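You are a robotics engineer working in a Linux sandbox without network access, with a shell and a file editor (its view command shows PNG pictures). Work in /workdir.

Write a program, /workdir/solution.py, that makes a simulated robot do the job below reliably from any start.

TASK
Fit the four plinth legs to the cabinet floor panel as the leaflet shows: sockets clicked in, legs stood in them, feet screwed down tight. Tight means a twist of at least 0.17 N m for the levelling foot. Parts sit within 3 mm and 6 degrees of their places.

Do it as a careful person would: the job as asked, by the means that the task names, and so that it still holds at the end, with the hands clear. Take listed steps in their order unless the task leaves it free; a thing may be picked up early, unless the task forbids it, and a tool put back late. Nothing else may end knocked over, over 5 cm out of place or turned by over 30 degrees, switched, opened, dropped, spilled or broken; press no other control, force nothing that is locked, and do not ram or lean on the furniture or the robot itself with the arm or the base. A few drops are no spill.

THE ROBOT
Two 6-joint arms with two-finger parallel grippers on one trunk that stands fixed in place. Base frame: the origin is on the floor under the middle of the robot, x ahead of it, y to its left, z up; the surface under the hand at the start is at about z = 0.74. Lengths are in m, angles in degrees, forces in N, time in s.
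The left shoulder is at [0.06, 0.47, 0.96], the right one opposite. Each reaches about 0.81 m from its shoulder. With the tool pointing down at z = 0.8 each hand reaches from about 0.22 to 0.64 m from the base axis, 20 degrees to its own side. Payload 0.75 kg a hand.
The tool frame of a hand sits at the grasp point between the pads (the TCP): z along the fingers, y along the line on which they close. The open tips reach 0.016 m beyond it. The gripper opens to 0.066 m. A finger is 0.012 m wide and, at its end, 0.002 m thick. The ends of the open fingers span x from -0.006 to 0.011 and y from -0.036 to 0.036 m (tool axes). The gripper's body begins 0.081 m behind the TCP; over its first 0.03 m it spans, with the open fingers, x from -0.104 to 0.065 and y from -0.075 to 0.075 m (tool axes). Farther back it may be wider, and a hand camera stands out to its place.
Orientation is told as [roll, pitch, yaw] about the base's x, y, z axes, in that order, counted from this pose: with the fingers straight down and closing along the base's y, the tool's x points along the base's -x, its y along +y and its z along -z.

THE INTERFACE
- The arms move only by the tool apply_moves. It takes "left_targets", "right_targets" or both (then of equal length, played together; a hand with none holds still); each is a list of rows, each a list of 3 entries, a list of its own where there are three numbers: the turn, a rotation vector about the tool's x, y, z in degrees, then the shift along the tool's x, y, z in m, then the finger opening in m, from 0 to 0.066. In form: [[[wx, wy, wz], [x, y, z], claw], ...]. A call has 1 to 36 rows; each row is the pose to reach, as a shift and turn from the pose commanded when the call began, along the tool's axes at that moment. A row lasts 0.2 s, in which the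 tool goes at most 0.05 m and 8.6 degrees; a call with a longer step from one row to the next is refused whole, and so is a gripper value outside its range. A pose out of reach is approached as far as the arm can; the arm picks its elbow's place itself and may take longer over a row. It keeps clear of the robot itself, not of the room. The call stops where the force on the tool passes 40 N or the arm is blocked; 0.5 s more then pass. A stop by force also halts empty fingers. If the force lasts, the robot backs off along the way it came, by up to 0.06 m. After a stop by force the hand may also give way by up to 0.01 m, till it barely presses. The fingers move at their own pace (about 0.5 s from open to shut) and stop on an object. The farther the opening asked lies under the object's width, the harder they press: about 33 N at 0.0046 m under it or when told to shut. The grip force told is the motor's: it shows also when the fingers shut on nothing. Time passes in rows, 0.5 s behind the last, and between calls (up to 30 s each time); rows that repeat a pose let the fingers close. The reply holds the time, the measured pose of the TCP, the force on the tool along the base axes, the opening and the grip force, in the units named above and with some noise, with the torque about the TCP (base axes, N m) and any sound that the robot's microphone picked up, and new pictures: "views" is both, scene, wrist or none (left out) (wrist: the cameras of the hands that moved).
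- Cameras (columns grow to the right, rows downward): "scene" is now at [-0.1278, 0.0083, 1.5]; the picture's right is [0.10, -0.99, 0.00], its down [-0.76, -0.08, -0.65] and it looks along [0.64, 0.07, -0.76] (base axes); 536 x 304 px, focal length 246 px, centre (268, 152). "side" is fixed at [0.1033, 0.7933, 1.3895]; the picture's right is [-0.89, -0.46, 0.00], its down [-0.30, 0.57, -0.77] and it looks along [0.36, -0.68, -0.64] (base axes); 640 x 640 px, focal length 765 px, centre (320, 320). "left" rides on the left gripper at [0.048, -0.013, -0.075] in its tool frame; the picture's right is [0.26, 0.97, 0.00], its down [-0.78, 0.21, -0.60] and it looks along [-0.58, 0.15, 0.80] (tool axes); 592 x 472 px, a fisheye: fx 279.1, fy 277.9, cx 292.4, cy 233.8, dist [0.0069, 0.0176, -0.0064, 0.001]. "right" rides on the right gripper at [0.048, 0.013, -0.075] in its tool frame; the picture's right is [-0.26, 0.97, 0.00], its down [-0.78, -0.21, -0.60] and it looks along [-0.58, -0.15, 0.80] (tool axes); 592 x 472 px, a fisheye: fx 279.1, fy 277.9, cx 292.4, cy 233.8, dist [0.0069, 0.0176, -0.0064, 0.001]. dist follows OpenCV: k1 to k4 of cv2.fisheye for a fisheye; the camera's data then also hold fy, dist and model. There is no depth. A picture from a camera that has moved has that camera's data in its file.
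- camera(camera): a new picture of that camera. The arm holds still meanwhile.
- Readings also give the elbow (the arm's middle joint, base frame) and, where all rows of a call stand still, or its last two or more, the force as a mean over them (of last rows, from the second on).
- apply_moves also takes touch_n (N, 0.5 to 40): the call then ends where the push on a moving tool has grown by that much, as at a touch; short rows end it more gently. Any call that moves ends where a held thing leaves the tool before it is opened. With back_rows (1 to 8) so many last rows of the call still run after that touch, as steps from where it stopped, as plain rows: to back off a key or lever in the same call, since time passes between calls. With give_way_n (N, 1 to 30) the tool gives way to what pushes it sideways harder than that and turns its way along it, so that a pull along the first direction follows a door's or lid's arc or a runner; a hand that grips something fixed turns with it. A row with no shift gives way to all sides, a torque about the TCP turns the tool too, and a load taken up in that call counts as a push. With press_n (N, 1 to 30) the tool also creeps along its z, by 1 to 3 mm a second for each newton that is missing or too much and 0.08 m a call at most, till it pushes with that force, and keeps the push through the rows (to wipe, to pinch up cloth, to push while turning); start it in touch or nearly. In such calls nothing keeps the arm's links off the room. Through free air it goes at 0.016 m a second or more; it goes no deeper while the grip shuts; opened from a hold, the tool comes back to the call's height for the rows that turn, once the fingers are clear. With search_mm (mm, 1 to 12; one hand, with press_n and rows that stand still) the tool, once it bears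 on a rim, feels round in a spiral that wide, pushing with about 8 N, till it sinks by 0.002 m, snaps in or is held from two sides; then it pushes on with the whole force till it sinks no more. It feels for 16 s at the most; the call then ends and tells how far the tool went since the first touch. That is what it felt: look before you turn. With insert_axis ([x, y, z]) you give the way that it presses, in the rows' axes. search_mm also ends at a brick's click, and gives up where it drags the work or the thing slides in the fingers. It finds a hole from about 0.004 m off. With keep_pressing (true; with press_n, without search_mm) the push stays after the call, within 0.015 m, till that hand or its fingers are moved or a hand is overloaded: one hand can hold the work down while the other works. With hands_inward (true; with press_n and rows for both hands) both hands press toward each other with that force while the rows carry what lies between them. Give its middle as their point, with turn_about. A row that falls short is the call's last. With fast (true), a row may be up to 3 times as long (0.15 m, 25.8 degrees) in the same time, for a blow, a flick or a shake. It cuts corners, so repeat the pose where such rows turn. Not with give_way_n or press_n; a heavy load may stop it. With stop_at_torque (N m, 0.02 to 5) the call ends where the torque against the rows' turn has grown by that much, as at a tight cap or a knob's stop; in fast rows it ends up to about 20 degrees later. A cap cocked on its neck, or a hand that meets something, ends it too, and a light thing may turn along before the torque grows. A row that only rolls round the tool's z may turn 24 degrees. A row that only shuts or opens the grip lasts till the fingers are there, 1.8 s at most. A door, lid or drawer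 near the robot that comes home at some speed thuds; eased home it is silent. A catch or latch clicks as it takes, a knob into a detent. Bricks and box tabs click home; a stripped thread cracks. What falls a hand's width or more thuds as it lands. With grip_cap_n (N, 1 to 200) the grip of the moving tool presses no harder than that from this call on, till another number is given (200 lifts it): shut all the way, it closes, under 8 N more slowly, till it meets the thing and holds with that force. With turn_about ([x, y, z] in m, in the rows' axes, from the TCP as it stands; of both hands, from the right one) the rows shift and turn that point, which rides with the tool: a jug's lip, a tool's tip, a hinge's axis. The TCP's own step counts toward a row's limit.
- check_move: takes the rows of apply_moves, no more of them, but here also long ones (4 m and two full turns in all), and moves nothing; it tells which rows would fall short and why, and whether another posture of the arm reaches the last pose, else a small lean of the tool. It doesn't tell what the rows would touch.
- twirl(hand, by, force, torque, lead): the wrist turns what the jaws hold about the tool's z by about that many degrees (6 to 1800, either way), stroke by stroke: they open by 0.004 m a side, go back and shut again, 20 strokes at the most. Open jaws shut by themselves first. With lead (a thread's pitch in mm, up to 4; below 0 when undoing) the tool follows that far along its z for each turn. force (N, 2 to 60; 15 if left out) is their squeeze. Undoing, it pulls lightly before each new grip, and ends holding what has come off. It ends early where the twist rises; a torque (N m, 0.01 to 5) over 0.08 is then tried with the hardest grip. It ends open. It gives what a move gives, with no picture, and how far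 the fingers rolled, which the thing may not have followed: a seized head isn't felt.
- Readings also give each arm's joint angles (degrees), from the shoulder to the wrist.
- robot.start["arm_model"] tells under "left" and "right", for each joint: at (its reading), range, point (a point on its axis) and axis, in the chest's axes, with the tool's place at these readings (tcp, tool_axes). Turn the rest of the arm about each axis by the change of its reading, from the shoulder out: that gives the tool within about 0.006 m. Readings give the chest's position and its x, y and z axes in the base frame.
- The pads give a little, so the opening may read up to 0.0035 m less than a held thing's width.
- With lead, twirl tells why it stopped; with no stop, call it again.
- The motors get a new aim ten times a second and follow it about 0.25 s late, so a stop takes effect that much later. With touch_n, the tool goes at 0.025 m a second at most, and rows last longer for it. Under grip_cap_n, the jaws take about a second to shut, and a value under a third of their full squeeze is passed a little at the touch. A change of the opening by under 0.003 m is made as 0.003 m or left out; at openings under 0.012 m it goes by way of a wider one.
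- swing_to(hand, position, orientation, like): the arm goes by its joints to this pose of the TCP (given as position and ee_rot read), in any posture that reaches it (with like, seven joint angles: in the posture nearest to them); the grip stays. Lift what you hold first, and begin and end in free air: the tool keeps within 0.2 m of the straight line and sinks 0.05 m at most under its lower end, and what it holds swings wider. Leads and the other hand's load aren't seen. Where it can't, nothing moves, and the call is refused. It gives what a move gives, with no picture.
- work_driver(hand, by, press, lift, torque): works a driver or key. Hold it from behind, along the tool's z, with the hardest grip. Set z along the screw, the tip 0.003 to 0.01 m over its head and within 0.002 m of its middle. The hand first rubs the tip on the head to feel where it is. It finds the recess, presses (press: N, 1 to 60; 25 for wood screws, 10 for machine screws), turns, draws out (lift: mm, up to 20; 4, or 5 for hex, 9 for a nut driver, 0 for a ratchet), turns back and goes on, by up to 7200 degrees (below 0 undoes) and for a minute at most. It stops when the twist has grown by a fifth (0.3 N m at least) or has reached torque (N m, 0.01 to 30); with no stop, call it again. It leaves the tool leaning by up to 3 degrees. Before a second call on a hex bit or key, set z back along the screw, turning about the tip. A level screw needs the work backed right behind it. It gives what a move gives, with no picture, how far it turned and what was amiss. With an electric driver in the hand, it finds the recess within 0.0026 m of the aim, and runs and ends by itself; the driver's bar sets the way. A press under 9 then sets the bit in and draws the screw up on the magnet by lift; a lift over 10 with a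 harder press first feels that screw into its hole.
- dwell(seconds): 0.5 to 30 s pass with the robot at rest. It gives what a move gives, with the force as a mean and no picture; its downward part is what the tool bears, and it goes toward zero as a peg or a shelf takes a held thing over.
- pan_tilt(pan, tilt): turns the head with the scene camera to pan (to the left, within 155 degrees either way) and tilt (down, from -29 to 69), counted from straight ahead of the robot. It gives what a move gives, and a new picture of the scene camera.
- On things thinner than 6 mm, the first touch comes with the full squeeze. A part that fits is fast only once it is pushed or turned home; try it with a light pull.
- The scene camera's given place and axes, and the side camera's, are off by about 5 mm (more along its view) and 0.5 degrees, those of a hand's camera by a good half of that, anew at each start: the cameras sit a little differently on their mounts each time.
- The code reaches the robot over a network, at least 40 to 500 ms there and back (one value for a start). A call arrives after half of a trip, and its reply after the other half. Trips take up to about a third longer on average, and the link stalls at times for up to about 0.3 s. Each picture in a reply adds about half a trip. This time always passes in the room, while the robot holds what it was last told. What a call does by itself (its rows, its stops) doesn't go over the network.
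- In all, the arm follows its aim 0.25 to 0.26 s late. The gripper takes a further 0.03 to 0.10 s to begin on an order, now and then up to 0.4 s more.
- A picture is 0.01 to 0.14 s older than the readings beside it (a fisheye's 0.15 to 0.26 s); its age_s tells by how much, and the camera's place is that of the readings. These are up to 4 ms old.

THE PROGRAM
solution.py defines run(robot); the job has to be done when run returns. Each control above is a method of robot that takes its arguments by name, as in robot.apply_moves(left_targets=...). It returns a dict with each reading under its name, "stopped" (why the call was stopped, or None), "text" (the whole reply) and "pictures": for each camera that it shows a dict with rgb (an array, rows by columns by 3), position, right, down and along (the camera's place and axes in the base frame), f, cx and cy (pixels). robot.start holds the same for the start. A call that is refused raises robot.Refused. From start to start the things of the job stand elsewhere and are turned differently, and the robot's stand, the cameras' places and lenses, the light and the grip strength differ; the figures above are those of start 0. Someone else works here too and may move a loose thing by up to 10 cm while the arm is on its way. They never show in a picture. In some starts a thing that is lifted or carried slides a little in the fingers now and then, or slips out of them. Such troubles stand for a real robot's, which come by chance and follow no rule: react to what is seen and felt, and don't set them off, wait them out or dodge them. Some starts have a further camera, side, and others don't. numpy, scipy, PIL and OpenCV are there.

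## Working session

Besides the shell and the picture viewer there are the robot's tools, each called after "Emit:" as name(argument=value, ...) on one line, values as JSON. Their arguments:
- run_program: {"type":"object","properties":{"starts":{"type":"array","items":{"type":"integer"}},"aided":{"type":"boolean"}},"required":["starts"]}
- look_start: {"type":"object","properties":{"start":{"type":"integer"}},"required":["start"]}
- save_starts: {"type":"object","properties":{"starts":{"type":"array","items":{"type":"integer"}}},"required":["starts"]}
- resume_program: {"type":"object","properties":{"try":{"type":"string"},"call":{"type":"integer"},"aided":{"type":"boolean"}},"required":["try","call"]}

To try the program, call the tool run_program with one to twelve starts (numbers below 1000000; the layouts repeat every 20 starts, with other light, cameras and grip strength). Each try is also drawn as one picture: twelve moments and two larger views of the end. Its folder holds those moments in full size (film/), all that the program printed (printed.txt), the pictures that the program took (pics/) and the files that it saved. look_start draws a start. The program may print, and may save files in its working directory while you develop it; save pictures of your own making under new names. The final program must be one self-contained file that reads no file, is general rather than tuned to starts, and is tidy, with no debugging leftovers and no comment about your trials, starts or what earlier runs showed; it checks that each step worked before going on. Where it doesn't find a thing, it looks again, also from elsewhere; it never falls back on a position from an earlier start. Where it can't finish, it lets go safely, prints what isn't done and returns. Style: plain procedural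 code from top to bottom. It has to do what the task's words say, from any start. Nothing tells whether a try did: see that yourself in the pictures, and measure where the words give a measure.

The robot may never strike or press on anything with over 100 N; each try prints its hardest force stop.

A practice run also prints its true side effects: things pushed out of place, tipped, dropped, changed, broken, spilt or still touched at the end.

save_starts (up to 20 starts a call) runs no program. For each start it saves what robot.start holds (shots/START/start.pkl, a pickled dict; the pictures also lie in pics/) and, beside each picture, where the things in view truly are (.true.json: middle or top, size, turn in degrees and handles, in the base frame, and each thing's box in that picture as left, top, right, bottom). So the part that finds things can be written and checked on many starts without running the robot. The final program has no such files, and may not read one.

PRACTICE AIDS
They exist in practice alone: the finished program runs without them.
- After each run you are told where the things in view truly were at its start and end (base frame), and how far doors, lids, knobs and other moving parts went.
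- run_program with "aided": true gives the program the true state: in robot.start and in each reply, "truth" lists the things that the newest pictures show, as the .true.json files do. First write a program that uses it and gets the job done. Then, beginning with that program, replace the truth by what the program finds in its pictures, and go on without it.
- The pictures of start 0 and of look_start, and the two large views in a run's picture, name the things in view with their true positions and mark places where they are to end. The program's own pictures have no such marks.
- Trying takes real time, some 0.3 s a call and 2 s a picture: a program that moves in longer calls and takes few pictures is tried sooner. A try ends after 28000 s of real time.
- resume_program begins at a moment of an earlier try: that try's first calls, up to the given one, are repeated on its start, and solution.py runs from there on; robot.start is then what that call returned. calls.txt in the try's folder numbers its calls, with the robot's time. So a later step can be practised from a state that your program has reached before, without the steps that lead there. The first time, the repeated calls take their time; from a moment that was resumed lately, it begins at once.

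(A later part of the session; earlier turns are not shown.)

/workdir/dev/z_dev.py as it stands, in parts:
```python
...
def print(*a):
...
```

View /workdir/start0/pics/000_side.png

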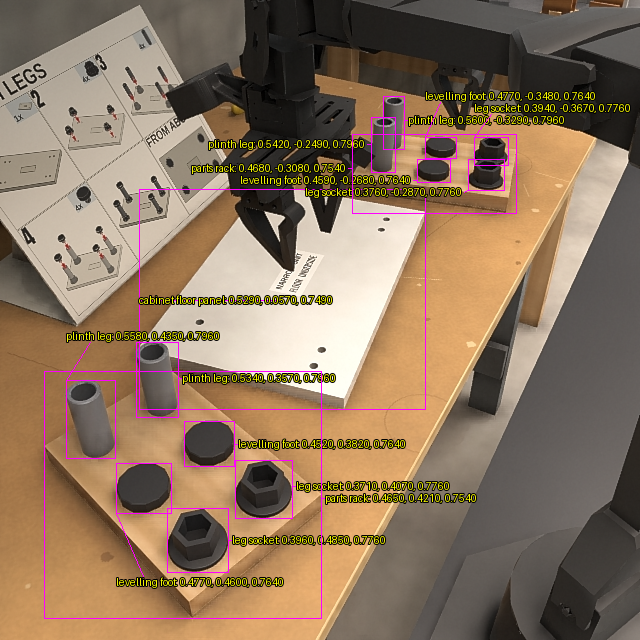

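View /workdir/runs/012_start13/film.png

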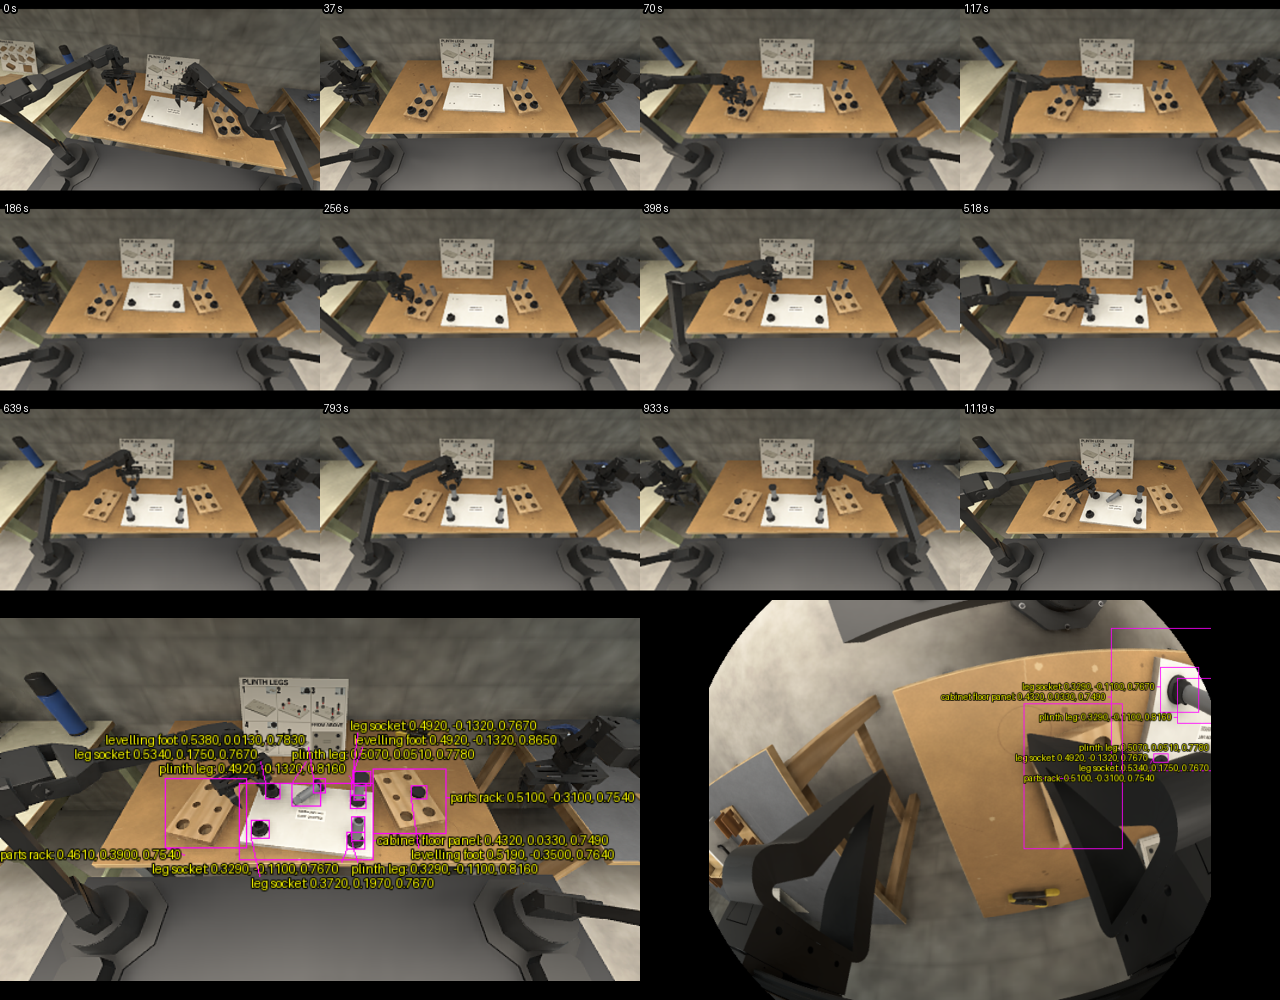

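```bash
cd /workdir; python3 - <<'E'
import pickle
L=pickle.load(open('runs/012_start13/log.pkl','rb'))
for i in (663,664,665,666):
    print(i,L[i][0],{k:v for k,v in L[i][1].items() if 'targets' not in k}); print(L[i][2]['text'])
for i in (656,670,674):
  for t in L[i][2].get('truth') or []: print(i,t['name'],t['centre'],t['yaw'],t['tilt'])
E
grep -h "gap -\|gap " runs/012_start*/trace.txt | grep -v stretch | awk '{print $4}' | tr '\n' ' '
```

```text
663 apply_moves {'views': 'none'}
time: 1101.4
left_position: [0.3473, 0.1908, 0.9088]
left_ee_rot: [1.5, -0.1, 7.3]
left_force: [0.4, -0.9, 0.5]
left_moment: [0.01, 0.01, 0.03]
left_grip_width: 0.0499
left_gripper_force: 33.3
left_joint angles: [44.7, 14.5, 0.0, 100.6, -1.0, 66.0, 52.3]
left_elbow: [0.155, 0.3769, 1.2349]
right_position: [0.2722, -0.5008, 1.0205]
right_ee_rot: [0.2, -1.5, 2.3]
right_force: [0.9, 0.0, -0.2]
right_moment: [0.0, 0.01, 0.0]
right_grip_width: 0.065
right_gripper_force: 0.1
right_joint angles: [-8.8, -28.1, 0.0, 124.3, 0.5, 82.4, -11.2]
right_elbow: [-0.0281, -0.4561, 1.2531]
left joints allow a turn about the tool's z of: [220.0, -120.0]
chest position: [0.0003, -0.0003, 0.9598]
chest axes: [[1.0, 0.0, 0.0], [0.0, 1.0, 0.0], [0.0, 0.0, 1.0]]
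head pan, tilt: [0.0, 49.9]
664 apply_moves {'views': 'none', 'press_n': 7, 'insert_axis': [-0.009, 0.003, 1.0]}
time: 1103.6
left_position: [0.3471, 0.1909, 0.8959]
left_ee_rot: [1.4, -0.1, 7.1]
left_force: [-0.6, -0.2, 11.5]
left_mean force: [-0.62, 0.36, 6.38]
left_moment: [0.26, 0.1, 0.07]
left_grip_width: 0.0499
left_gripper_force: 33.0
left_joint angles: [44.7, 15.5, 0.0, 101.8, -1.0, 63.7, 52.2]
left_elbow: [0.158, 0.3731, 1.233]
right_position: [0.2722, -0.5008, 1.0205]
right_ee_rot: [0.2, -1.5, 2.3]
right_force: [0.9, -0.1, 0.0]
right_mean force: [0.43, -0.34, 0.11]
right_moment: [0.0, 0.03, 0.02]
right_grip_width: 0.065
right_gripper_force: 0.0
right_joint angles: [-8.8, -28.1, 0.0, 124.3, 0.5, 82.4, -11.2]
right_elbow: [-0.0281, -0.4561, 1.2531]
left joints allow a turn about the tool's z of: [220.0, -120.0]
chest position: [0.0001, -0.0003, 0.9598]
chest axes: [[1.0, 0.0, 0.0002], [0.0, 1.0, 0.0001], [-0.0002, -0.0001, 1.0]]
head pan, tilt: [0.0, 49.9]
665 apply_moves {'views': 'none', 'press_n': 1, 'insert_axis': [-0.009, 0.003, 1.0]}
time: 1105.3
left_position: [0.3466, 0.191, 0.8998]
left_ee_rot: [1.6, -0.1, 6.8]
left_force: [0.1, -0.6, -1.0]
left_mean force: [-0.27, -0.32, 5.31]
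left_moment: [0.03, 0.07, -0.03]
left_grip_width: 0.0387
left_gripper_force: 33.0
left_joint angles: [44.8, 15.2, 0.0, 101.4, -1.2, 64.6, 52.1]
left_elbow: [0.157, 0.3741, 1.2341]
right_position: [0.2721, -0.5008, 1.0205]
right_ee_rot: [0.2, -1.5, 2.3]
right_force: [0.3, -0.2, -0.8]
right_mean force: [0.33, -0.15, 0.05]
right_moment: [0.0, 0.03, 0.01]
right_grip_width: 0.065
right_gripper_force: 0.0
right_joint angles: [-8.8, -28.1, 0.0, 124.3, 0.5, 82.4, -11.2]
right_elbow: [-0.0281, -0.4561, 1.2531]
left joints allow a turn about the tool's z of: [220.0, -120.0]
chest position: [0.0003, -0.0003, 0.9598]
chest axes: [[1.0, 0.0, 0.0], [0.0, 1.0, 0.0], [0.0, 0.0, 1.0]]
head pan, tilt: [0.0, 49.9]
heard: thud, thud, thud
stopped in row 6 (left hand): the held thing left the tool; the commanded pose is now the measured one
666 apply_moves {'views': 'none'}
time: 1106.9
left_position: [0.3466, 0.1909, 0.8997]
left_ee_rot: [1.5, -0.2, 6.8]
left_force: [1.0, -0.2, -0.9]
left_mean force: [0.87, -0.58, -0.01]
left_moment: [0.04, 0.0, -0.03]
left_grip_width: 0.0656
left_gripper_force: 0.1
left_joint angles: [44.8, 15.2, 0.0, 101.5, -1.2, 64.5, 52.1]
left_elbow: [0.157, 0.3741, 1.2341]
right_position: [0.2721, -0.5008, 1.0205]
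right_ee_rot: [0.2, -1.5, 2.3]
right_force: [-0.4, 0.2, 0.6]
right_mean force: [0.48, -0.19, 0.19]
right_moment: [0.0, -0.01, 0.02]
right_grip_width: 0.065
right_gripper_force: 0.1
right_joint angles: [-8.8, -28.1, 0.0, 124.3, 0.5, 82.4, -11.2]
right_elbow: [-0.0281, -0.4561, 1.2531]
left joints allow a turn about the tool's z of: [220.0, -120.0]
chest position: [0.0003, -0.0003, 0.9598]
chest axes: [[1.0, 0.0, 0.0], [0.0, 1.0, 0.0], [0.0, 0.0, 1.0]]
head pan, tilt: [0.0, 49.9]
heard: thud, thud, thud
656 cabinet floor panel [0.419, 0.028, 0.749] -93.0 0
656 plinth leg [0.345, 0.187, 0.816] -94.0 0
656 plinth leg [0.492, -0.131, 0.816] -92.0 0
656 plinth leg [0.509, 0.178, 0.816] -92.0 0
656 plinth leg [0.328, -0.122, 0.816] -91.0 0
656 leg socket [0.509, 0.178, 0.767] -93.0 0
656 levelling foot [0.344, 0.186, 0.903] -93.0 0
656 leg socket [0.328, -0.122, 0.767] -93.0 0
656 levelling foot [0.492, -0.131, 0.865] -62.0 0
656 leg socket [0.345, 0.187, 0.767] -93.0 0
656 levelling foot [0.509, 0.178, 0.865] -92.0 0
656 leg socket [0.492, -0.131, 0.767] -93.0 0
656 levelling foot [0.519, -0.35, 0.764] -77.0 0
656 parts rack [0.461, 0.39, 0.754] -105.0 0
656 parts rack [0.51, -0.31, 0.754] -77.0 0
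670 cabinet floor panel [0.432, 0.033, 0.749] -98.0 0
670 plinth leg [0.828, 0.095, 0.019] 48.0 84
670 plinth leg [0.492, -0.132, 0.816] -98.0 0
670 plinth leg [0.507, 0.051, 0.778] 42.0 84
670 plinth leg [0.329, -0.11, 0.816] -98.0 0
670 leg socket [0.534, 0.175, 0.767] -98.0 0
670 levelling foot [0.852, 0.042, 0.025] 53.0 84
670 leg socket [0.329, -0.11, 0.767] -98.0 0
670 levelling foot [0.492, -0.132, 0.865] -68.0 0
670 leg socket [0.372, 0.197, 0.767] -98.0 0
670 levelling foot [0.538, 0.013, 0.783] 42.0 84
670 leg socket [0.492, -0.132, 0.767] -98.0 0
670 levelling foot [0.519, -0.35, 0.764] -77.0 0
670 parts rack [0.461, 0.39, 0.754] -105.0 0
670 parts rack [0.51, -0.31, 0.754] -77.0 0
674 cabinet floor panel [0.432, 0.033, 0.749] -98.0 0
674 plinth leg [0.828, 0.095, 0.019] 50.0 84
674 plinth leg [0.492, -0.132, 0.816] -98.0 0
674 plinth leg [0.507, 0.051, 0.778] 42.0 84
674 plinth leg [0.329, -0.11, 0.816] -98.0 0
674 leg socket [0.534, 0.175, 0.767] -98.0 0
674 levelling foot [0.851, 0.042, 0.025] 56.0 84
674 leg socket [0.329, -0.11, 0.767] -98.0 0
674 levelling foot [0.492, -0.132, 0.865] -68.0 0
674 leg socket [0.372, 0.197, 0.767] -98.0 0
674 levelling foot [0.538, 0.013, 0.783] 42.0 84
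674 leg socket [0.492, -0.132, 0.767] -98.0 0
674 levelling foot [0.519, -0.35, 0.764] -77.0 0
674 parts rack [0.461, 0.39, 0.754] -105.0 0
674 parts rack [0.51, -0.31, 0.754] -77.0 0
-10.49 -0.98 -9.38 -1.66 -9.67 -2.08 -9.66 -22.62 -18.31 -3.03 -23.15 -21.90 -11.93 -11.03 -13.60 -13.10 -10.03 0.34 -9.22 -9.89 -0.93 -10.20 -22.57 -22.56 -0.76 -10.04 -9.93 -9.97 -0.18 -9.38 -2.37 -22.68 -22.60 -1.85 -23.24 -22.86 -11.83 -12.14 -13.57 -10.36 -9.88 -9.88 -1.49 -10.01 -15.00 -23.18 -21.67 -24.43 -9.90 -9.62 -9.99 -9.73 -3.42 -23.10 -1.90 -18.57 -10.69 0.17 -9.33 -1.54 -9.74 -1.87 -9.99 -3.25 -23.16 -0.38 -23.07 -3.48 -23.24 -22.81 -11.56 -11.65 -13.85 -13.73 
```

```bash
cd /workdir; cp solution.py tmp/solution_012.py; cat runs/012_start13/printed.txt | tail -30; cat > solution.py <<'E'
import numpy as np
def run(robot):
    for i in range(2):
        r = robot.apply_moves(left_targets=[[[0,0,0],[0,0,0],0.0]]*6, press_n=1, insert_axis=[-0.009,0.003,1.0], views="both")
        print(r["time"], r["left_position"], r["left_force"], r["left_grip_width"], r.get("heard"), r["stopped"])
        for t in r.get("truth") or []:
            if "rack" not in t["name"] and t["centre"][1] > 0: print("  ", t["name"], t["centre"], t["yaw"], t["tilt"])
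E
```

```text
Not done: the foot is not home 674 11
```

Emit:
resume_program(try="012_start13", call=664, aided=true)

```text
start 13: the program ran to its end; ended at 1107 s after 2 calls; force stops 0; side effects: cl foot0 is still touched; picture: runs/013_start13/film.png
truly, at the start (base frame, m): cabinet floor panel middle [0.542, 0.037, 0.749], turned -93.0 degrees; plinth leg middle [0.562, 0.406, 0.796], turned -105.0 degrees; plinth leg middle [0.589, -0.25, 0.796], turned -78.0 degrees; plinth leg middle [0.541, 0.327, 0.796], turned -105.0 degrees; plinth leg middle [0.606, -0.33, 0.796], turned -78.0 degrees; leg socket middle [0.398, 0.45, 0.776], turned -105.0 degrees; levelling foot middle [0.48, 0.428, 0.764], turned -105.0 degrees; leg socket middle [0.423, -0.286, 0.776], turned -78.0 degrees; levelling foot middle [0.506, -0.268, 0.764], turned -78.0 degrees; leg socket middle [0.377, 0.371, 0.776], turned -105.0 degrees; levelling foot middle [0.459, 0.349, 0.764], turned -105.0 degrees; leg socket middle [0.44, -0.366, 0.776], turned -78.0 degrees; levelling foot middle [0.523, -0.348, 0.764], turned -78.0 degrees; parts rack middle [0.47, 0.389, 0.754], turned -105.0 degrees; parts rack middle [0.514, -0.308, 0.754], turned -78.0 degrees
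truly, at the end (base frame, m): cabinet floor panel middle [0.419, 0.028, 0.749], turned -93.0 degrees; plinth leg middle [0.345, 0.188, 0.816], turned -93.0 degrees; plinth leg middle [0.492, -0.131, 0.816], turned -92.0 degrees; plinth leg middle [0.509, 0.178, 0.816], turned -92.0 degrees; plinth leg middle [0.328, -0.122, 0.816], turned -91.0 degrees; leg socket middle [0.509, 0.178, 0.767], turned -93.0 degrees; levelling foot middle [0.345, 0.188, 0.874], turned -93.0 degrees; leg socket middle [0.328, -0.122, 0.767], turned -93.0 degrees; levelling foot middle [0.492, -0.131, 0.865], turned -62.0 degrees; leg socket middle [0.345, 0.187, 0.767], turned -93.0 degrees; levelling foot middle [0.509, 0.178, 0.865], turned -92.0 degrees; leg socket middle [0.492, -0.131, 0.767], turned -93.0 degrees; levelling foot middle [0.519, -0.35, 0.764], turned -77.0 degrees; parts rack middle [0.461, 0.39, 0.754], turned -105.0 degrees; parts rack middle [0.51, -0.31, 0.754], turned -77.0 degrees
1105.4 [0.3463, 0.1909, 0.8961] [0.9, -0.4, -1.9] 0.0499 None None
   cabinet floor panel [0.419, 0.028, 0.749] -93.0 0
   plinth leg [0.345, 0.188, 0.816] -93.0 0
   plinth leg [0.509, 0.178, 0.816] -92.0 0
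   leg socket [0.509, 0.178, 0.767] -93.0 0
   levelling foot [0.345, 0.188, 0.874] -93.0 0
   leg socket [0.345, 0.187, 0.767] -93.0 0
   levelling foot [0.509, 0.178, 0.865] -92.0 0
1107.3 [0.3463, 0.1909, 0.8961] [0.3, -0.4, 0.0] 0.0499 None None
   cabinet floor panel [0.419, 0.028, 0.749] -93.0 0
   plinth leg [0.345, 0.188, 0.816] -93.0 0
   plinth leg [0.509, 0.178, 0.816] -92.0 0
   leg socket [0.509, 0.178, 0.767] -93.0 0
   levelling foot [0.345, 0.188, 0.874] -93.0 0
   leg socket [0.345, 0.187, 0.767] -93.0 0
   levelling foot [0.509, 0.178, 0.865] -92.0 0
```

```bash
cd /workdir; cat > solution.py <<'E'
import numpy as np
def run(robot):
    still=[[[0,0,0],[0,0,0],0.0]]
    out=[]
    for i in range(40):
        for f,n in ((1,6),(7,8)):
            r = robot.apply_moves(left_targets=still*n, press_n=f, insert_axis=[-0.009,0.003,1.0], views="none")
            out.append(f"{f}:{[round(v*1e3,1) for v in r['left_position']]} {r['left_force']}")
            if r.get("heard") or r["stopped"]:
                print(i,f,r["time"], r["left_position"], r["left_force"], r["left_grip_width"], r.get("heard"), r["stopped"])
                print(out[-6:])
                return
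    print("no event", out[:4], out[-4:])
E
grep -n "thud" runs/010_start*/trace.txt | cut -c1-300; grep -n -B12 "thud" runs/010_start*/trace.txt | cut -c1-260 | tail -30
```

```text
grep: runs/010_start*/trace.txt: No such file or directory
grep: runs/010_start*/trace.txt: No such file or directory
```

Emit:
resume_program(try="012_start13", call=664, aided=false)

```text
start 13: the program ran to its end; ended at 1121 s after 9 calls; force stops 1, the hardest at 43 N; side effects: cl leg3 on the floor; cl leg0 is still touched; cl foot0 is still touched; picture: runs/014_start13/film.png
truly, at the start (base frame, m): cabinet floor panel middle [0.542, 0.037, 0.749], turned -93.0 degrees; plinth leg middle [0.562, 0.406, 0.796], turned -105.0 degrees; plinth leg middle [0.589, -0.25, 0.796], turned -78.0 degrees; plinth leg middle [0.541, 0.327, 0.796], turned -105.0 degrees; plinth leg middle [0.606, -0.33, 0.796], turned -78.0 degrees; leg socket middle [0.398, 0.45, 0.776], turned -105.0 degrees; levelling foot middle [0.48, 0.428, 0.764], turned -105.0 degrees; leg socket middle [0.423, -0.286, 0.776], turned -78.0 degrees; levelling foot middle [0.506, -0.268, 0.764], turned -78.0 degrees; leg socket middle [0.377, 0.371, 0.776], turned -105.0 degrees; levelling foot middle [0.459, 0.349, 0.764], turned -105.0 degrees; leg socket middle [0.44, -0.366, 0.776], turned -78.0 degrees; levelling foot middle [0.523, -0.348, 0.764], turned -78.0 degrees; parts rack middle [0.47, 0.389, 0.754], turned -105.0 degrees; parts rack middle [0.514, -0.308, 0.754], turned -78.0 degrees
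truly, at the end (base frame, m): cabinet floor panel middle [0.42, 0.04, 0.749], turned -95.0 degrees; plinth leg middle [0.351, 0.189, 0.866], turned -95.0 degrees; plinth leg middle [0.441, -0.191, 0.785], turned -103.0 degrees; plinth leg middle [0.475, 0.072, 0.811], turned -86.0 degrees; plinth leg middle [0.213, -0.202, 0.417], turned 25.0 degrees; leg socket middle [0.516, 0.187, 0.767], turned -95.0 degrees; levelling foot middle [0.348, 0.185, 0.924], turned -91.0 degrees; leg socket middle [0.325, -0.107, 0.767], turned -95.0 degrees; levelling foot middle [0.43, -0.237, 0.799], turned -40.0 degrees; leg socket middle [0.353, 0.202, 0.767], turned -95.0 degrees; levelling foot middle [0.474, 0.053, 0.856], turned -86.0 degrees; leg socket middle [0.488, -0.122, 0.767], turned -95.0 degrees; levelling foot middle [0.519, -0.35, 0.764], turned -77.0 degrees; parts rack middle [0.461, 0.39, 0.754], turned -105.0 degrees; parts rack middle [0.51, -0.31, 0.754], turned -77.0 degrees
4 1 1121.3 [0.3459, 0.1867, 0.8968] [0.0, -0.3, -0.8] 0.039 thud stopped in row 6 (left hand): the force on the tool passed its limit at 43 N (the readings are from after the stop); the commanded pose is now the measured one
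['7:[346.7, 190.8, 896.0] [-0.2, -0.5, 3.4]', '1:[346.5, 190.9, 896.0] [0.6, -0.7, 1.1]', '7:[346.6, 190.8, 896.0] [0.1, 0.1, 3.6]', '1:[346.4, 190.9, 896.0] [0.0, -0.7, 1.3]', '7:[346.6, 190.7, 896.0] [-1.7, 0.4, 5.7]', '1:[345.9, 186.7, 896.8] [0.0, -0.3, -0.8]']
```

```bash
cd /workdir; cat > solution.py <<'E'
import numpy as np
def run(robot):
    still=[[[0,0,0],[0,0,0],0.0]]
    out=[]
    for name,kw in (("press7",dict(press_n=7, insert_axis=[-0.009,0.003,1.0])),("hold",{}),("press1",dict(press_n=1, insert_axis=[-0.009,0.003,1.0])),("hold",{})):
        for i in range(40):
            r = robot.apply_moves(left_targets=still*6, views="none", **kw)
            out.append(f"{[round(v*1e3,1) for v in r['left_position']]} {r['left_force']} {r['left_moment']} {r['left_ee_rot']} {r['left_grip_width']}")
            if r.get("heard") or r["stopped"]:
                print(name,i,r["time"], r.get("heard"), r["stopped"])
                print("\n".join(out[-5:]))
                return
        print(name,"no event", out[-1])
E
```

```text
(no output)
```

Emit:
resume_program(try="012_start13", call=664, aided=false)

```text
start 13: the program ran to its end; ended at 1392 s after 160 calls; force stops 0; side effects: cl foot0 is still touched; picture: runs/015_start13/film.png
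truly, at the start (base frame, m): cabinet floor panel middle [0.542, 0.037, 0.749], turned -93.0 degrees; plinth leg middle [0.562, 0.406, 0.796], turned -105.0 degrees; plinth leg middle [0.589, -0.25, 0.796], turned -78.0 degrees; plinth leg middle [0.541, 0.327, 0.796], turned -105.0 degrees; plinth leg middle [0.606, -0.33, 0.796], turned -78.0 degrees; leg socket middle [0.398, 0.45, 0.776], turned -105.0 degrees; levelling foot middle [0.48, 0.428, 0.764], turned -105.0 degrees; leg socket middle [0.423, -0.286, 0.776], turned -78.0 degrees; levelling foot middle [0.506, -0.268, 0.764], turned -78.0 degrees; leg socket middle [0.377, 0.371, 0.776], turned -105.0 degrees; levelling foot middle [0.459, 0.349, 0.764], turned -105.0 degrees; leg socket middle [0.44, -0.366, 0.776], turned -78.0 degrees; levelling foot middle [0.523, -0.348, 0.764], turned -78.0 degrees; parts rack middle [0.47, 0.389, 0.754], turned -105.0 degrees; parts rack middle [0.514, -0.308, 0.754], turned -78.0 degrees
truly, at the end (base frame, m): cabinet floor panel middle [0.419, 0.028, 0.749], turned -93.0 degrees; plinth leg middle [0.345, 0.188, 0.816], turned -93.0 degrees; plinth leg middle [0.492, -0.131, 0.816], turned -92.0 degrees; plinth leg middle [0.509, 0.178, 0.816], turned -92.0 degrees; plinth leg middle [0.328, -0.122, 0.816], turned -91.0 degrees; leg socket middle [0.509, 0.178, 0.767], turned -93.0 degrees; levelling foot middle [0.345, 0.188, 0.874], turned -93.0 degrees; leg socket middle [0.328, -0.122, 0.767], turned -93.0 degrees; levelling foot middle [0.492, -0.131, 0.865], turned -62.0 degrees; leg socket middle [0.345, 0.187, 0.767], turned -93.0 degrees; levelling foot middle [0.509, 0.178, 0.865], turned -92.0 degrees; leg socket middle [0.492, -0.131,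 0.767], turned -93.0 degrees; levelling foot middle [0.519, -0.35, 0.764], turned -77.0 degrees; parts rack middle [0.461, 0.39, 0.754], turned -105.0 degrees; parts rack middle [0.51, -0.31, 0.754], turned -77.0 degrees
press7 no event [346.9, 190.6, 895.8] [-1.0, 0.5, 8.0] [0.11, 0.06, 0.02] [1.3, -0.2, 6.9] 0.0499
hold no event [346.9, 190.5, 895.7] [0.0, 0.9, 7.9] [0.09, 0.07, -0.02] [1.3, -0.2, 6.9] 0.0499
press1 no event [346.1, 190.6, 895.8] [-0.8, 0.1, 1.7] [-0.11, -0.01, 0.0] [1.6, 0.1, 6.9] 0.0499
hold no event [346.1, 190.7, 895.8] [-0.1, -1.2, 1.9] [-0.09, -0.03, 0.0] [1.6, 0.1, 6.9] 0.0499
```

```bash
cd /workdir; cat > solution.py <<'E'
import numpy as np
def run(robot):
    still=[[[0,0,0],[0,0,0],0.0]]
    out=[]
    for i in range(100):
        for f,n in ((2,7),(8,8)):
            r = robot.apply_moves(left_targets=still*n, press_n=f, insert_axis=[-0.009,0.003,1.0], views="none")
            out.append(f"{f} {[round(v*1e3,1) for v in r['left_position']]} {r['left_force']} {r['left_moment']} {r['left_ee_rot']} {r['left_grip_width']}")
            if r.get("heard") or r["stopped"]:
                print(i,f,r["time"], r.get("heard"), r["stopped"])
                print("\n".join(out[-4:]))
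                return
    print("no event", out[-2:])
E
```

```text
(no output)
```

Emit:
resume_program(try="012_start13", call=664, aided=false)

```text
start 13: the program ran to its end; ended at 1127 s after 11 calls; force stops 0; side effects: cl leg1 on the floor; cl foot1 on the floor; cl foot0 is still touched; picture: runs/016_start13/film.png
truly, at the start (base frame, m): cabinet floor panel middle [0.542, 0.037, 0.749], turned -93.0 degrees; plinth leg middle [0.562, 0.406, 0.796], turned -105.0 degrees; plinth leg middle [0.589, -0.25, 0.796], turned -78.0 degrees; plinth leg middle [0.541, 0.327, 0.796], turned -105.0 degrees; plinth leg middle [0.606, -0.33, 0.796], turned -78.0 degrees; leg socket middle [0.398, 0.45, 0.776], turned -105.0 degrees; levelling foot middle [0.48, 0.428, 0.764], turned -105.0 degrees; leg socket middle [0.423, -0.286, 0.776], turned -78.0 degrees; levelling foot middle [0.506, -0.268, 0.764], turned -78.0 degrees; leg socket middle [0.377, 0.371, 0.776], turned -105.0 degrees; levelling foot middle [0.459, 0.349, 0.764], turned -105.0 degrees; leg socket middle [0.44, -0.366, 0.776], turned -78.0 degrees; levelling foot middle [0.523, -0.348, 0.764], turned -78.0 degrees; parts rack middle [0.47, 0.389, 0.754], turned -105.0 degrees; parts rack middle [0.514, -0.308, 0.754], turned -78.0 degrees
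truly, at the end (base frame, m): cabinet floor panel middle [0.418, 0.027, 0.749], turned -94.0 degrees; plinth leg middle [0.344, 0.186, 0.829], turned -93.0 degrees; plinth leg middle [0.524, -0.565, 0.762], turned 29.0 degrees; plinth leg middle [0.506, 0.183, 0.828], turned -94.0 degrees; plinth leg middle [0.309, -0.216, 0.768], turned 113.0 degrees; leg socket middle [0.51, 0.177, 0.767], turned -93.0 degrees; levelling foot middle [0.341, 0.184, 0.887], turned -90.0 degrees; leg socket middle [0.327, -0.122, 0.767], turned -94.0 degrees; levelling foot middle [0.527, -0.517, 0.769], turned 148.0 degrees; leg socket middle [0.346, 0.187, 0.767], turned -94.0 degrees; levelling foot middle [0.502, 0.19, 0.877], turned -94.0 degrees; leg socket middle [0.49, -0.132, 0.767], turned -94.0 degrees; levelling foot middle [0.519, -0.35, 0.764], turned -77.0 degrees; parts rack middle [0.461, 0.39, 0.754], turned -105.0 degrees; parts rack middle [0.51, -0.31, 0.754], turned -77.0 degrees
5 2 1126.7 thud, thud None
8 [346.7, 190.7, 896.0] [-2.1, 0.7, 7.6] [0.14, 0.03, -0.01] [1.4, -0.1, 7.0] 0.0499
2 [346.3, 190.9, 896.0] [-0.2, -1.1, 2.0] [-0.06, -0.03, -0.01] [1.5, 0.0, 7.0] 0.0499
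8 [346.6, 190.7, 896.0] [-1.3, 0.3, 6.7] [0.11, 0.04, 0.07] [1.4, -0.1, 7.0] 0.0499
2 [346.0, 187.8, 898.1] [0.2, -0.6, -0.4] [-0.37, -0.17, 0.01] [1.0, -0.2, 6.8] 0.0502
```

Emit:
resume_program(try="012_start13", call=463, aided=false)

```text
start 13: the program ran to its end; ended at 1072 s after 200 calls; force stops 0; side effects: cl foot2 is still touched; picture: runs/017_start13/film.png
truly, at the start (base frame, m): cabinet floor panel middle [0.542, 0.037, 0.749], turned -93.0 degrees; plinth leg middle [0.562, 0.406, 0.796], turned -105.0 degrees; plinth leg middle [0.589, -0.25, 0.796], turned -78.0 degrees; plinth leg middle [0.541, 0.327, 0.796], turned -105.0 degrees; plinth leg middle [0.606, -0.33, 0.796], turned -78.0 degrees; leg socket middle [0.398, 0.45, 0.776], turned -105.0 degrees; levelling foot middle [0.48, 0.428, 0.764], turned -105.0 degrees; leg socket middle [0.423, -0.286, 0.776], turned -78.0 degrees; levelling foot middle [0.506, -0.268, 0.764], turned -78.0 degrees; leg socket middle [0.377, 0.371, 0.776], turned -105.0 degrees; levelling foot middle [0.459, 0.349, 0.764], turned -105.0 degrees; leg socket middle [0.44, -0.366, 0.776], turned -78.0 degrees; levelling foot middle [0.523, -0.348, 0.764], turned -78.0 degrees; parts rack middle [0.47, 0.389, 0.754], turned -105.0 degrees; parts rack middle [0.514, -0.308, 0.754], turned -78.0 degrees
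truly, at the end (base frame, m): cabinet floor panel middle [0.421, 0.028, 0.749], turned -93.0 degrees; plinth leg middle [0.347, 0.187, 0.816], turned -94.0 degrees; plinth leg middle [0.494, -0.131, 0.816], turned -93.0 degrees; plinth leg middle [0.511, 0.178, 0.816], turned -92.0 degrees; plinth leg middle [0.331, -0.123, 0.816], turned -91.0 degrees; leg socket middle [0.511, 0.179, 0.767], turned -93.0 degrees; levelling foot middle [0.475, 0.429, 0.764], turned -105.0 degrees; leg socket middle [0.331, -0.122, 0.767], turned -93.0 degrees; levelling foot middle [0.505, -0.269, 0.764], turned -78.0 degrees; leg socket middle [0.347, 0.187, 0.767], turned -93.0 degrees; levelling foot middle [0.512, 0.178, 0.874], turned -92.0 degrees; leg socket middle [0.494, -0.131, 0.767], turned -93.0 degrees; levelling foot middle [0.522, -0.349, 0.764], turned -78.0 degrees; parts rack middle [0.464, 0.39, 0.754], turned -105.0 degrees; leaflet middle [0.846, 0.102, 0.873], turned -92.0 degrees; parts rack middle [0.513, -0.309, 0.754], turned -78.0 degrees
no event ['2 [508.4, 179.6, 892.5] [-1.1, 0.5, 1.4] [-0.17, -0.1, 0.01] [1.5, -0.3, 6.7] 0.0499', '8 [509.2, 179.4, 892.6] [-1.8, 1.5, 7.8] [0.06, 0.01, -0.03] [1.4, -0.6, 6.7] 0.0499']
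```

```bash
cd /workdir; grep -n -B14 "thud" runs/010_start*/printed.txt | cut -c1-250 | tail -24; for s in 0 5; do grep -h "gap -1[1-3]" runs/012_start$s/trace.txt | cut -c1-60; done
```

```text
runs/010_start13/printed.txt-166- 367 L  held foot [0.0 -0.0 -0.0] [0.0 -0.0 0.1] 53 0.95 
runs/010_start13/printed.txt-167- 367 L  find panel <433.6 30.4 758.0 yaw -5.3 lean 0.0> 87 0.34 2 trim [-0.4 -0.1 4.0] FAILED
runs/010_start13/printed.txt-168- 371 L  held foot [-0.1 0.0 -0.0] [0.1 0.2 -0.1] 53 0.95 
runs/010_start13/printed.txt-169- 371 L  find panel <433.2 30.6 758.0 yaw -5.2 lean 0.0> 84 0.37 2 trim [-0.4 0.1 4.2] FAILED
runs/010_start13/printed.txt-170- 375 L   at <-0.8 -1.3 32.6 yaw -0.1 lean 0.7>
runs/010_start13/printed.txt-171- 376 L    move 10 [0.0 0.0 0.0] [6, 3, [-0.012, 0.001, 1.0]] -> [529.9 178.4 904.8] [0.6 0.5 10.0] F [1.2 -1.4 3.1] g 50.20 the left tool went since the first touch: [0.0067, 0.0019, -0.0125] | stopped in row 10 (left
runs/010_start13/printed.txt-172- 376 L   at <6.1 -1.9 20.1 yaw 0.2 lean 0.7>
runs/010_start13/printed.txt:173: 377 L twirl [0.2 -0.2 39.7] heard: thud, thud, thud | fingers rolled: 190.0 | strokes: 2 | stopped: the grip shut on nothing
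--
runs/010_start13/printed.txt-205- 454 -    truth levelling foot [0.513, -0.13, 0.793] 159.00 0 [0.775, 0.812]
runs/010_start13/printed.txt-206- 454 R take foot -1 (-1, -1) [-0.0 -0.0 -15.0]
runs/010_start13/printed.txt-207- 459 R  search rack <507.4 -310.0 768.0 yaw 12.2 lean 0.0> 0.99 1.00
runs/010_start13/printed.txt-208- 459 R  find rack <506.6 -309.7 768.0 yaw 12.1 lean 0.0> 70 1.00 1 trim [0.1 -0.0 0.5] 
runs/010_start13/printed.txt-209- 461 R  find rack <506.5 -309.7 768.0 yaw 12.3 lean 0.0> 70 1.00 1 trim [0.1 -0.0 0.2] 
runs/010_start13/printed.txt-210- 467 R  grasped [1.5 -0.9 2.4] [0.0 -0.2 0.0] 50.20
runs/010_start13/printed.txt-211- 471 R  held foot [-0.1 0.4 -0.3] [-0.0 -0.1 0.0] 45 0.83 
runs/010_start13/printed.txt-212- 476 R  held foot [0.0 -0.0 0.1] [0.0 -0.1 -0.0] 46 0.85 
runs/010_start13/printed.txt-213- 476 R  find panel <425.8 38.8 758.0 yaw -4.5 lean 0.0> 122 0.25 2 trim [0.4 0.5 0.1] FAILED
runs/010_start13/printed.txt-214- 481 R  held foot [-0.0 -0.0 0.0] [-0.0 0.2 -0.0] 49 0.91 
runs/010_start13/printed.txt-215- 481 R  find panel <426.4 41.7 758.0 yaw -4.2 lean 0.0> 130 0.27 2 trim [0.9 0.1 -4.6] FAILED
runs/010_start13/printed.txt-216- 485 R   at <0.6 -1.5 25.5 yaw -0.0 lean 0.1>
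runs/010_start13/printed.txt-217- 486 R    move 10 [0.0 0.0 0.0] [6, 3, [-0.006, -0.0, 1.0]] -> [331.0 -116.4 901.4] [-0.2 0.1 10.8] F [-0.8 -2.2 4.2] g 50.20 the right tool went since the first touch: [-0.0019, 0.0001, -0.0001]
runs/010_start13/printed.txt-218- 486 R   at <-0.2 -0.4 17.0 yaw -0.0 lean 0.3>
runs/010_start13/printed.txt:219: 487 R twirl [-1.9 5.8 29.8] heard: thud, thud, thud, thud | fingers rolled: 290.0 | strokes: 3 | stopped: the grip shut on nothing
 460 L   gap -11.93 <1.2 1.0 10.1 yaw 0.4 lean 0.3>
 560 R   gap -11.03 <2.8 -0.5 11.0 yaw -0.3 lean 1.2>
 662 L   gap -13.60 <1.3 1.4 8.4 yaw -0.2 lean 0.4>
 750 R   gap -13.10 <1.0 -0.1 8.9 yaw -0.0 lean 0.3>
 462 L   gap -11.56 <-1.1 -0.5 10.4 yaw -0.1 lean 0.1>
 565 R   gap -11.65 <3.1 1.3 10.4 yaw -0.3 lean 0.7>
 668 L   gap -13.85 <0.4 0.3 8.1 yaw 0.1 lean 0.3>
 758 R   gap -13.73 <0.5 -0.9 8.3 yaw 0.3 lean 0.4>
```

```bash
cd /workdir; cat > solution.py <<'E'
import numpy as np
def run(robot):
    h = "left" if robot.start["left_grip_width"] < 0.06 else "right"
    still=[[[0,0,0],[0,0,0],0.0]]
    out=[]
    for i in range(60):
        for f,n in ((2,7),(8,8)):
            r = robot.apply_moves(**{h+"_targets":still*n}, press_n=f, views="none")
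            out.append(f"{f} {[round(v*1e3,1) for v in r[h+'_position']]} {r[h+'_force']} {r[h+'_moment']} {r[h+'_ee_rot']} {r[h+'_grip_width']}")
            if r.get("heard") or r["stopped"]:
                print(i,f,r["time"], r.get("heard"), r["stopped"])
                print("\n".join(out[-3:]))
                return
    print("no event", out[-2:])
E
```

```text
(no output)
```

Emit:
resume_program(try="012_start5", call=668, aided=false)

```text
start 5: the program ran to its end; ended at 1368 s after 120 calls; force stops 0; side effects: cl foot0 is still touched; picture: runs/018_start5/film.png
truly, at the start (base frame, m): cabinet floor panel middle [0.5, 0.036, 0.749], turned -96.0 degrees; plinth leg middle [0.538, 0.437, 0.796], turned -113.0 degrees; plinth leg middle [0.519, -0.289, 0.796], turned -94.0 degrees; plinth leg middle [0.506, 0.362, 0.796], turned -113.0 degrees; plinth leg middle [0.513, -0.371, 0.796], turned -94.0 degrees; leg socket middle [0.381, 0.504, 0.776], turned -113.0 degrees; levelling foot middle [0.46, 0.471, 0.764], turned -113.0 degrees; leg socket middle [0.349, -0.278, 0.776], turned -94.0 degrees; levelling foot middle [0.434, -0.283, 0.764], turned -94.0 degrees; leg socket middle [0.349, 0.429, 0.776], turned -113.0 degrees; levelling foot middle [0.428, 0.395, 0.764], turned -113.0 degrees; leg socket middle [0.344, -0.359, 0.776], turned -94.0 degrees; levelling foot middle [0.428, -0.365, 0.764], turned -94.0 degrees; parts rack middle [0.444, 0.433, 0.754], turned -113.0 degrees; parts rack middle [0.431, -0.324, 0.754], turned -94.0 degrees
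truly, at the end (base frame, m): cabinet floor panel middle [0.432, 0.027, 0.749], turned -96.0 degrees; plinth leg middle [0.367, 0.19, 0.816], turned -96.0 degrees; plinth leg middle [0.496, -0.136, 0.816], turned -97.0 degrees; plinth leg middle [0.531, 0.172, 0.816], turned -96.0 degrees; plinth leg middle [0.333, -0.117, 0.816], turned -95.0 degrees; leg socket middle [0.531, 0.172, 0.767], turned -96.0 degrees; levelling foot middle [0.367, 0.19, 0.874], turned -96.0 degrees; leg socket middle [0.333, -0.117, 0.767], turned -95.0 degrees; levelling foot middle [0.496, -0.136, 0.865], turned -97.0 degrees; leg socket middle [0.368, 0.191, 0.767], turned -96.0 degrees; levelling foot middle [0.531, 0.172, 0.865], turned -97.0 degrees; leg socket middle [0.496, -0.136, 0.767], turned -97.0 degrees; levelling foot middle [0.423, -0.367, 0.764], turned -93.0 degrees; parts rack middle [0.441, 0.434, 0.754], turned -113.0 degrees; parts rack middle [0.426, -0.326, 0.754], turned -94.0 degrees
no event ['2 [367.7, 189.9, 894.9] [0.8, 0.4, 2.2] [-0.04, -0.08, 0.0] [-0.1, 0.2, 10.2] 0.0504', '8 [367.9, 189.7, 894.8] [-0.9, 0.9, 8.4] [0.06, 0.07, 0.0] [-0.2, 0.2, 10.2] 0.0504']
```

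Emit:
resume_program(try="012_start0", call=662, aided=false)

```text
start 0: the program ran to its end; ended at 1310 s after 120 calls; force stops 0; side effects: cl foot0 is still touched; picture: runs/019_start0/film.png
truly, at the start (base frame, m): cabinet floor panel middle [0.529, 0.057, 0.749], turned -81.0 degrees; plinth leg middle [0.558, 0.435, 0.796], turned -107.0 degrees; plinth leg middle [0.542, -0.249, 0.796], turned -77.0 degrees; plinth leg middle [0.534, 0.357, 0.796], turned -107.0 degrees; plinth leg middle [0.56, -0.329, 0.796], turned -77.0 degrees; leg socket middle [0.396, 0.485, 0.776], turned -107.0 degrees; levelling foot middle [0.477, 0.46, 0.764], turned -107.0 degrees; leg socket middle [0.376, -0.287, 0.776], turned -77.0 degrees; levelling foot middle [0.459, -0.268, 0.764], turned -77.0 degrees; leg socket middle [0.371, 0.407, 0.776], turned -107.0 degrees; levelling foot middle [0.452, 0.382, 0.764], turned -107.0 degrees; leg socket middle [0.394, -0.367, 0.776], turned -77.0 degrees; levelling foot middle [0.477, -0.348, 0.764], turned -77.0 degrees; parts rack middle [0.465, 0.421, 0.754], turned -107.0 degrees; parts rack middle [0.468, -0.308, 0.754], turned -77.0 degrees
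truly, at the end (base frame, m): cabinet floor panel middle [0.384, 0.003, 0.749], turned -81.0 degrees; plinth leg middle [0.278, 0.143, 0.816], turned -80.0 degrees; plinth leg middle [0.49, -0.136, 0.816], turned -80.0 degrees; plinth leg middle [0.439, 0.17, 0.816], turned -79.0 degrees; plinth leg middle [0.328, -0.163, 0.816], turned -81.0 degrees; leg socket middle [0.439, 0.17, 0.767], turned -81.0 degrees; levelling foot middle [0.279, 0.142, 0.874], turned -110.0 degrees; leg socket middle [0.328, -0.163, 0.767], turned -81.0 degrees; levelling foot middle [0.49, -0.136, 0.865], turned -78.0 degrees; leg socket middle [0.278, 0.143, 0.767], turned -81.0 degrees; levelling foot middle [0.439, 0.17, 0.865], turned -110.0 degrees; leg socket middle [0.49, -0.136, 0.767], turned -81.0 degrees; levelling foot middle [0.468, -0.35, 0.764], turned -77.0 degrees; parts rack middle [0.461, 0.422, 0.754], turned -107.0 degrees; parts rack middle [0.458, -0.311, 0.754], turned -77.0 degrees
no event ['2 [274.3, 135.8, 893.1] [0.2, -0.7, 1.5] [-0.17, -0.1, -0.04] [-0.6, -1.0, -6.2] 0.05', '8 [274.5, 135.6, 893.1] [-0.5, -0.3, 7.4] [0.02, -0.05, -0.01] [-0.7, -1.0, -6.2] 0.05']
```

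```bash
cd /workdir; ls runs/012_start13/pics | tail -8; ls runs/016_start13/film
```

```text
728_left.json
728_left.png
733_left.json
733_left.png
734_left.json
734_left.png
735_right.json
735_right.png
00_1101s.png
01_1101s.png
02_1101s.png
03_1101s.png
04_1101s.png
05_1101s.png
06_1127s.png
07_1127s.png
08_1127s.png
09_1127s.png
10_1127s.png
11_1127s.png
```

```bash
cd /workdir; cat > solution.py <<'E'
import numpy as np
def run(robot):
    h = "left"
    def rows(o,n): return {h+"_targets":[[[0,0,0],[0,0,0],o]]*n}
    out=[]
    def go(tag,o,n,**kw):
        r = robot.apply_moves(**rows(o,n), views="none", **kw)
        out.append(f"{tag} {[round(v*1e3,1) for v in r[h+'_position']]} {r[h+'_force']} {r[h+'_moment']} {r[h+'_ee_rot']} {r[h+'_grip_width']}")
        if r.get("heard") or r["stopped"]:
            print(len(out), r["time"], r.get("heard"), r["stopped"])
            print("\n".join(out[-4:]))
            raise StopIteration
    try:
        go("soft",0.0,8,grip_cap_n=8)
        for i in range(40):
            go("s2",0.0,7,press_n=2); go("s8",0.0,8,press_n=8)
        print("soft: no event", out[-2:])
        go("hard",0.0,8,grip_cap_n=200)
        for i in range(40):
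            go("h2",0.0,7,press_n=2); go("h8",0.0,8,press_n=8)
        print("hard: no event", out[-2:])
    except StopIteration: pass
E
```

```text
(no output)
```

Emit:
resume_program(try="012_start13", call=664, aided=false)

```text
start 13: the program ran to its end; ended at 1162 s after 28 calls; force stops 0; side effects: cl foot0 is still touched; picture: runs/020_start13/film.png
truly, at the start (base frame, m): cabinet floor panel middle [0.542, 0.037, 0.749], turned -93.0 degrees; plinth leg middle [0.562, 0.406, 0.796], turned -105.0 degrees; plinth leg middle [0.589, -0.25, 0.796], turned -78.0 degrees; plinth leg middle [0.541, 0.327, 0.796], turned -105.0 degrees; plinth leg middle [0.606, -0.33, 0.796], turned -78.0 degrees; leg socket middle [0.398, 0.45, 0.776], turned -105.0 degrees; levelling foot middle [0.48, 0.428, 0.764], turned -105.0 degrees; leg socket middle [0.423, -0.286, 0.776], turned -78.0 degrees; levelling foot middle [0.506, -0.268, 0.764], turned -78.0 degrees; leg socket middle [0.377, 0.371, 0.776], turned -105.0 degrees; levelling foot middle [0.459, 0.349, 0.764], turned -105.0 degrees; leg socket middle [0.44, -0.366, 0.776], turned -78.0 degrees; levelling foot middle [0.523, -0.348, 0.764], turned -78.0 degrees; parts rack middle [0.47, 0.389, 0.754], turned -105.0 degrees; parts rack middle [0.514, -0.308, 0.754], turned -78.0 degrees
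truly, at the end (base frame, m): cabinet floor panel middle [0.421, 0.035, 0.749], turned -95.0 degrees; plinth leg middle [0.345, 0.193, 0.827], turned -94.0 degrees; plinth leg middle [0.491, -0.127, 0.816], turned -94.0 degrees; plinth leg middle [0.405, -0.037, 0.779], turned 8.0 degrees; plinth leg middle [0.327, -0.113, 0.816], turned -95.0 degrees; leg socket middle [0.515, 0.183, 0.767], turned -94.0 degrees; levelling foot middle [0.337, 0.188, 0.884], turned -91.0 degrees; leg socket middle [0.327, -0.113, 0.767], turned -95.0 degrees; levelling foot middle [0.491, -0.127, 0.865], turned -65.0 degrees; leg socket middle [0.351, 0.196, 0.767], turned -94.0 degrees; levelling foot middle [0.418, -0.084, 0.786], turned 8.0 degrees; leg socket middle [0.49, -0.126, 0.767], turned -94.0 degrees; levelling foot middle [0.519, -0.35, 0.764], turned -77.0 degrees; parts rack middle [0.461, 0.39, 0.754], turned -105.0 degrees; parts rack middle [0.51, -0.31, 0.754], turned -77.0 degrees
28 1162.3 thud, thud stopped in row 7 (left hand): the held thing left the tool; the commanded pose is now the measured one
s8 [347.7, 189.8, 893.2] [-0.4, 0.6, 9.4] [0.02, 0.05, 0.02] [0.9, -0.3, 7.2] 0.0506
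s2 [346.6, 190.3, 892.8] [0.4, -0.3, 5.5] [-0.07, -0.01, -0.01] [1.0, 0.0, 7.3] 0.0506
s8 [347.4, 189.9, 892.9] [-1.4, 0.4, 8.3] [0.0, 0.0, 0.0] [0.9, -0.2, 7.2] 0.0506
s2 [348.5, 193.8, 891.6] [1.0, 0.1, -0.4] [0.03, -0.04, -0.03] [1.7, 0.0, 7.5] 0.0486
```

```bash
cd /workdir; cat > solution.py <<'E'
import numpy as np
def run(robot):
    h = "left"
    def rows(o,n,z=0): return {h+"_targets":[[[0,0,0],[0,0,z],o]]*n}
    out=[]
    def note(tag,r):
        out.append(f"{tag} {[round(v*1e3,1) for v in r[h+'_position']]} {r[h+'_force']} {r[h+'_moment']} {r[h+'_ee_rot']} {r[h+'_grip_width']}")
        if r.get("heard") or (r["stopped"] and tag[0]!="t"):
            print(len(out), r["time"], r.get("heard"), r["stopped"])
            print("\n".join(out[-4:]))
            raise StopIteration
        return r
    def go(tag,o,n,z=0,**kw):
        return note(tag, robot.apply_moves(**rows(o,n,z), views="none", **kw))
    try:
        z0=robot.start["left_position"][2]
        for i in range(50):
            r=go("open",0.066,4)
            for k in range(2): r=go("up",0.066,2,r["left_position"][2]-z0)
            go("shut",0.0,4)
            go("p7",0.0,8,press_n=7)
        print("direct: no event", "\n".join(out[-5:]))
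    except StopIteration: pass
E
```

```text
(no output)
```

Emit:
resume_program(try="012_start13", call=664, aided=false)

```text
start 13: the program ran to its end; ended at 1146 s after 29 calls; force stops 0; side effects: cl foot0 is still touched; picture: runs/021_start13/film.png
truly, at the start (base frame, m): cabinet floor panel middle [0.542, 0.037, 0.749], turned -93.0 degrees; plinth leg middle [0.562, 0.406, 0.796], turned -105.0 degrees; plinth leg middle [0.589, -0.25, 0.796], turned -78.0 degrees; plinth leg middle [0.541, 0.327, 0.796], turned -105.0 degrees; plinth leg middle [0.606, -0.33, 0.796], turned -78.0 degrees; leg socket middle [0.398, 0.45, 0.776], turned -105.0 degrees; levelling foot middle [0.48, 0.428, 0.764], turned -105.0 degrees; leg socket middle [0.423, -0.286, 0.776], turned -78.0 degrees; levelling foot middle [0.506, -0.268, 0.764], turned -78.0 degrees; leg socket middle [0.377, 0.371, 0.776], turned -105.0 degrees; levelling foot middle [0.459, 0.349, 0.764], turned -105.0 degrees; leg socket middle [0.44, -0.366, 0.776], turned -78.0 degrees; levelling foot middle [0.523, -0.348, 0.764], turned -78.0 degrees; parts rack middle [0.47, 0.389, 0.754], turned -105.0 degrees; parts rack middle [0.514, -0.308, 0.754], turned -78.0 degrees
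truly, at the end (base frame, m): cabinet floor panel middle [0.435, 0.03, 0.749], turned -99.0 degrees; plinth leg middle [0.379, 0.196, 0.816], turned -99.0 degrees; plinth leg middle [0.491, -0.136, 0.816], turned -99.0 degrees; plinth leg middle [0.425, 0.032, 0.778], turned -14.0 degrees; plinth leg middle [0.329, -0.111, 0.816], turned -99.0 degrees; leg socket middle [0.541, 0.169, 0.767], turned -99.0 degrees; levelling foot middle [0.334, 0.186, 0.934], turned -79.0 degrees; leg socket middle [0.329, -0.11, 0.767], turned -99.0 degrees; levelling foot middle [0.491, -0.136, 0.865], turned -69.0 degrees; leg socket middle [0.379, 0.196, 0.767], turned -99.0 degrees; levelling foot middle [0.413, -0.016, 0.783], turned -14.0 degrees; leg socket middle [0.491, -0.137, 0.767], turned -99.0 degrees; levelling foot middle [0.519, -0.35, 0.764], turned -77.0 degrees; parts rack middle [0.461, 0.39, 0.754], turned -105.0 degrees; parts rack middle [0.51, -0.31, 0.754], turned -77.0 degrees
29 1146.2 thud, thud, thud None
open [347.7, 193.0, 893.2] [-0.6, 0.6, -0.1] [0.03, 0.0, -0.03] [1.9, 0.1, 7.1] 0.0659
up [346.9, 193.5, 893.1] [-0.7, 1.1, -0.1] [-0.04, 0.01, -0.01] [2.2, 0.3, 7.1] 0.0659
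up [345.6, 194.8, 893.3] [-1.1, 1.6, -1.4] [-0.03, -0.07, 0.02] [2.6, 0.6, 7.1] 0.0659
shut [349.3, 192.7, 899.8] [0.2, -0.7, -0.4] [0.06, 0.0, 0.0] [1.7, 0.3, 7.2] 0.04
```

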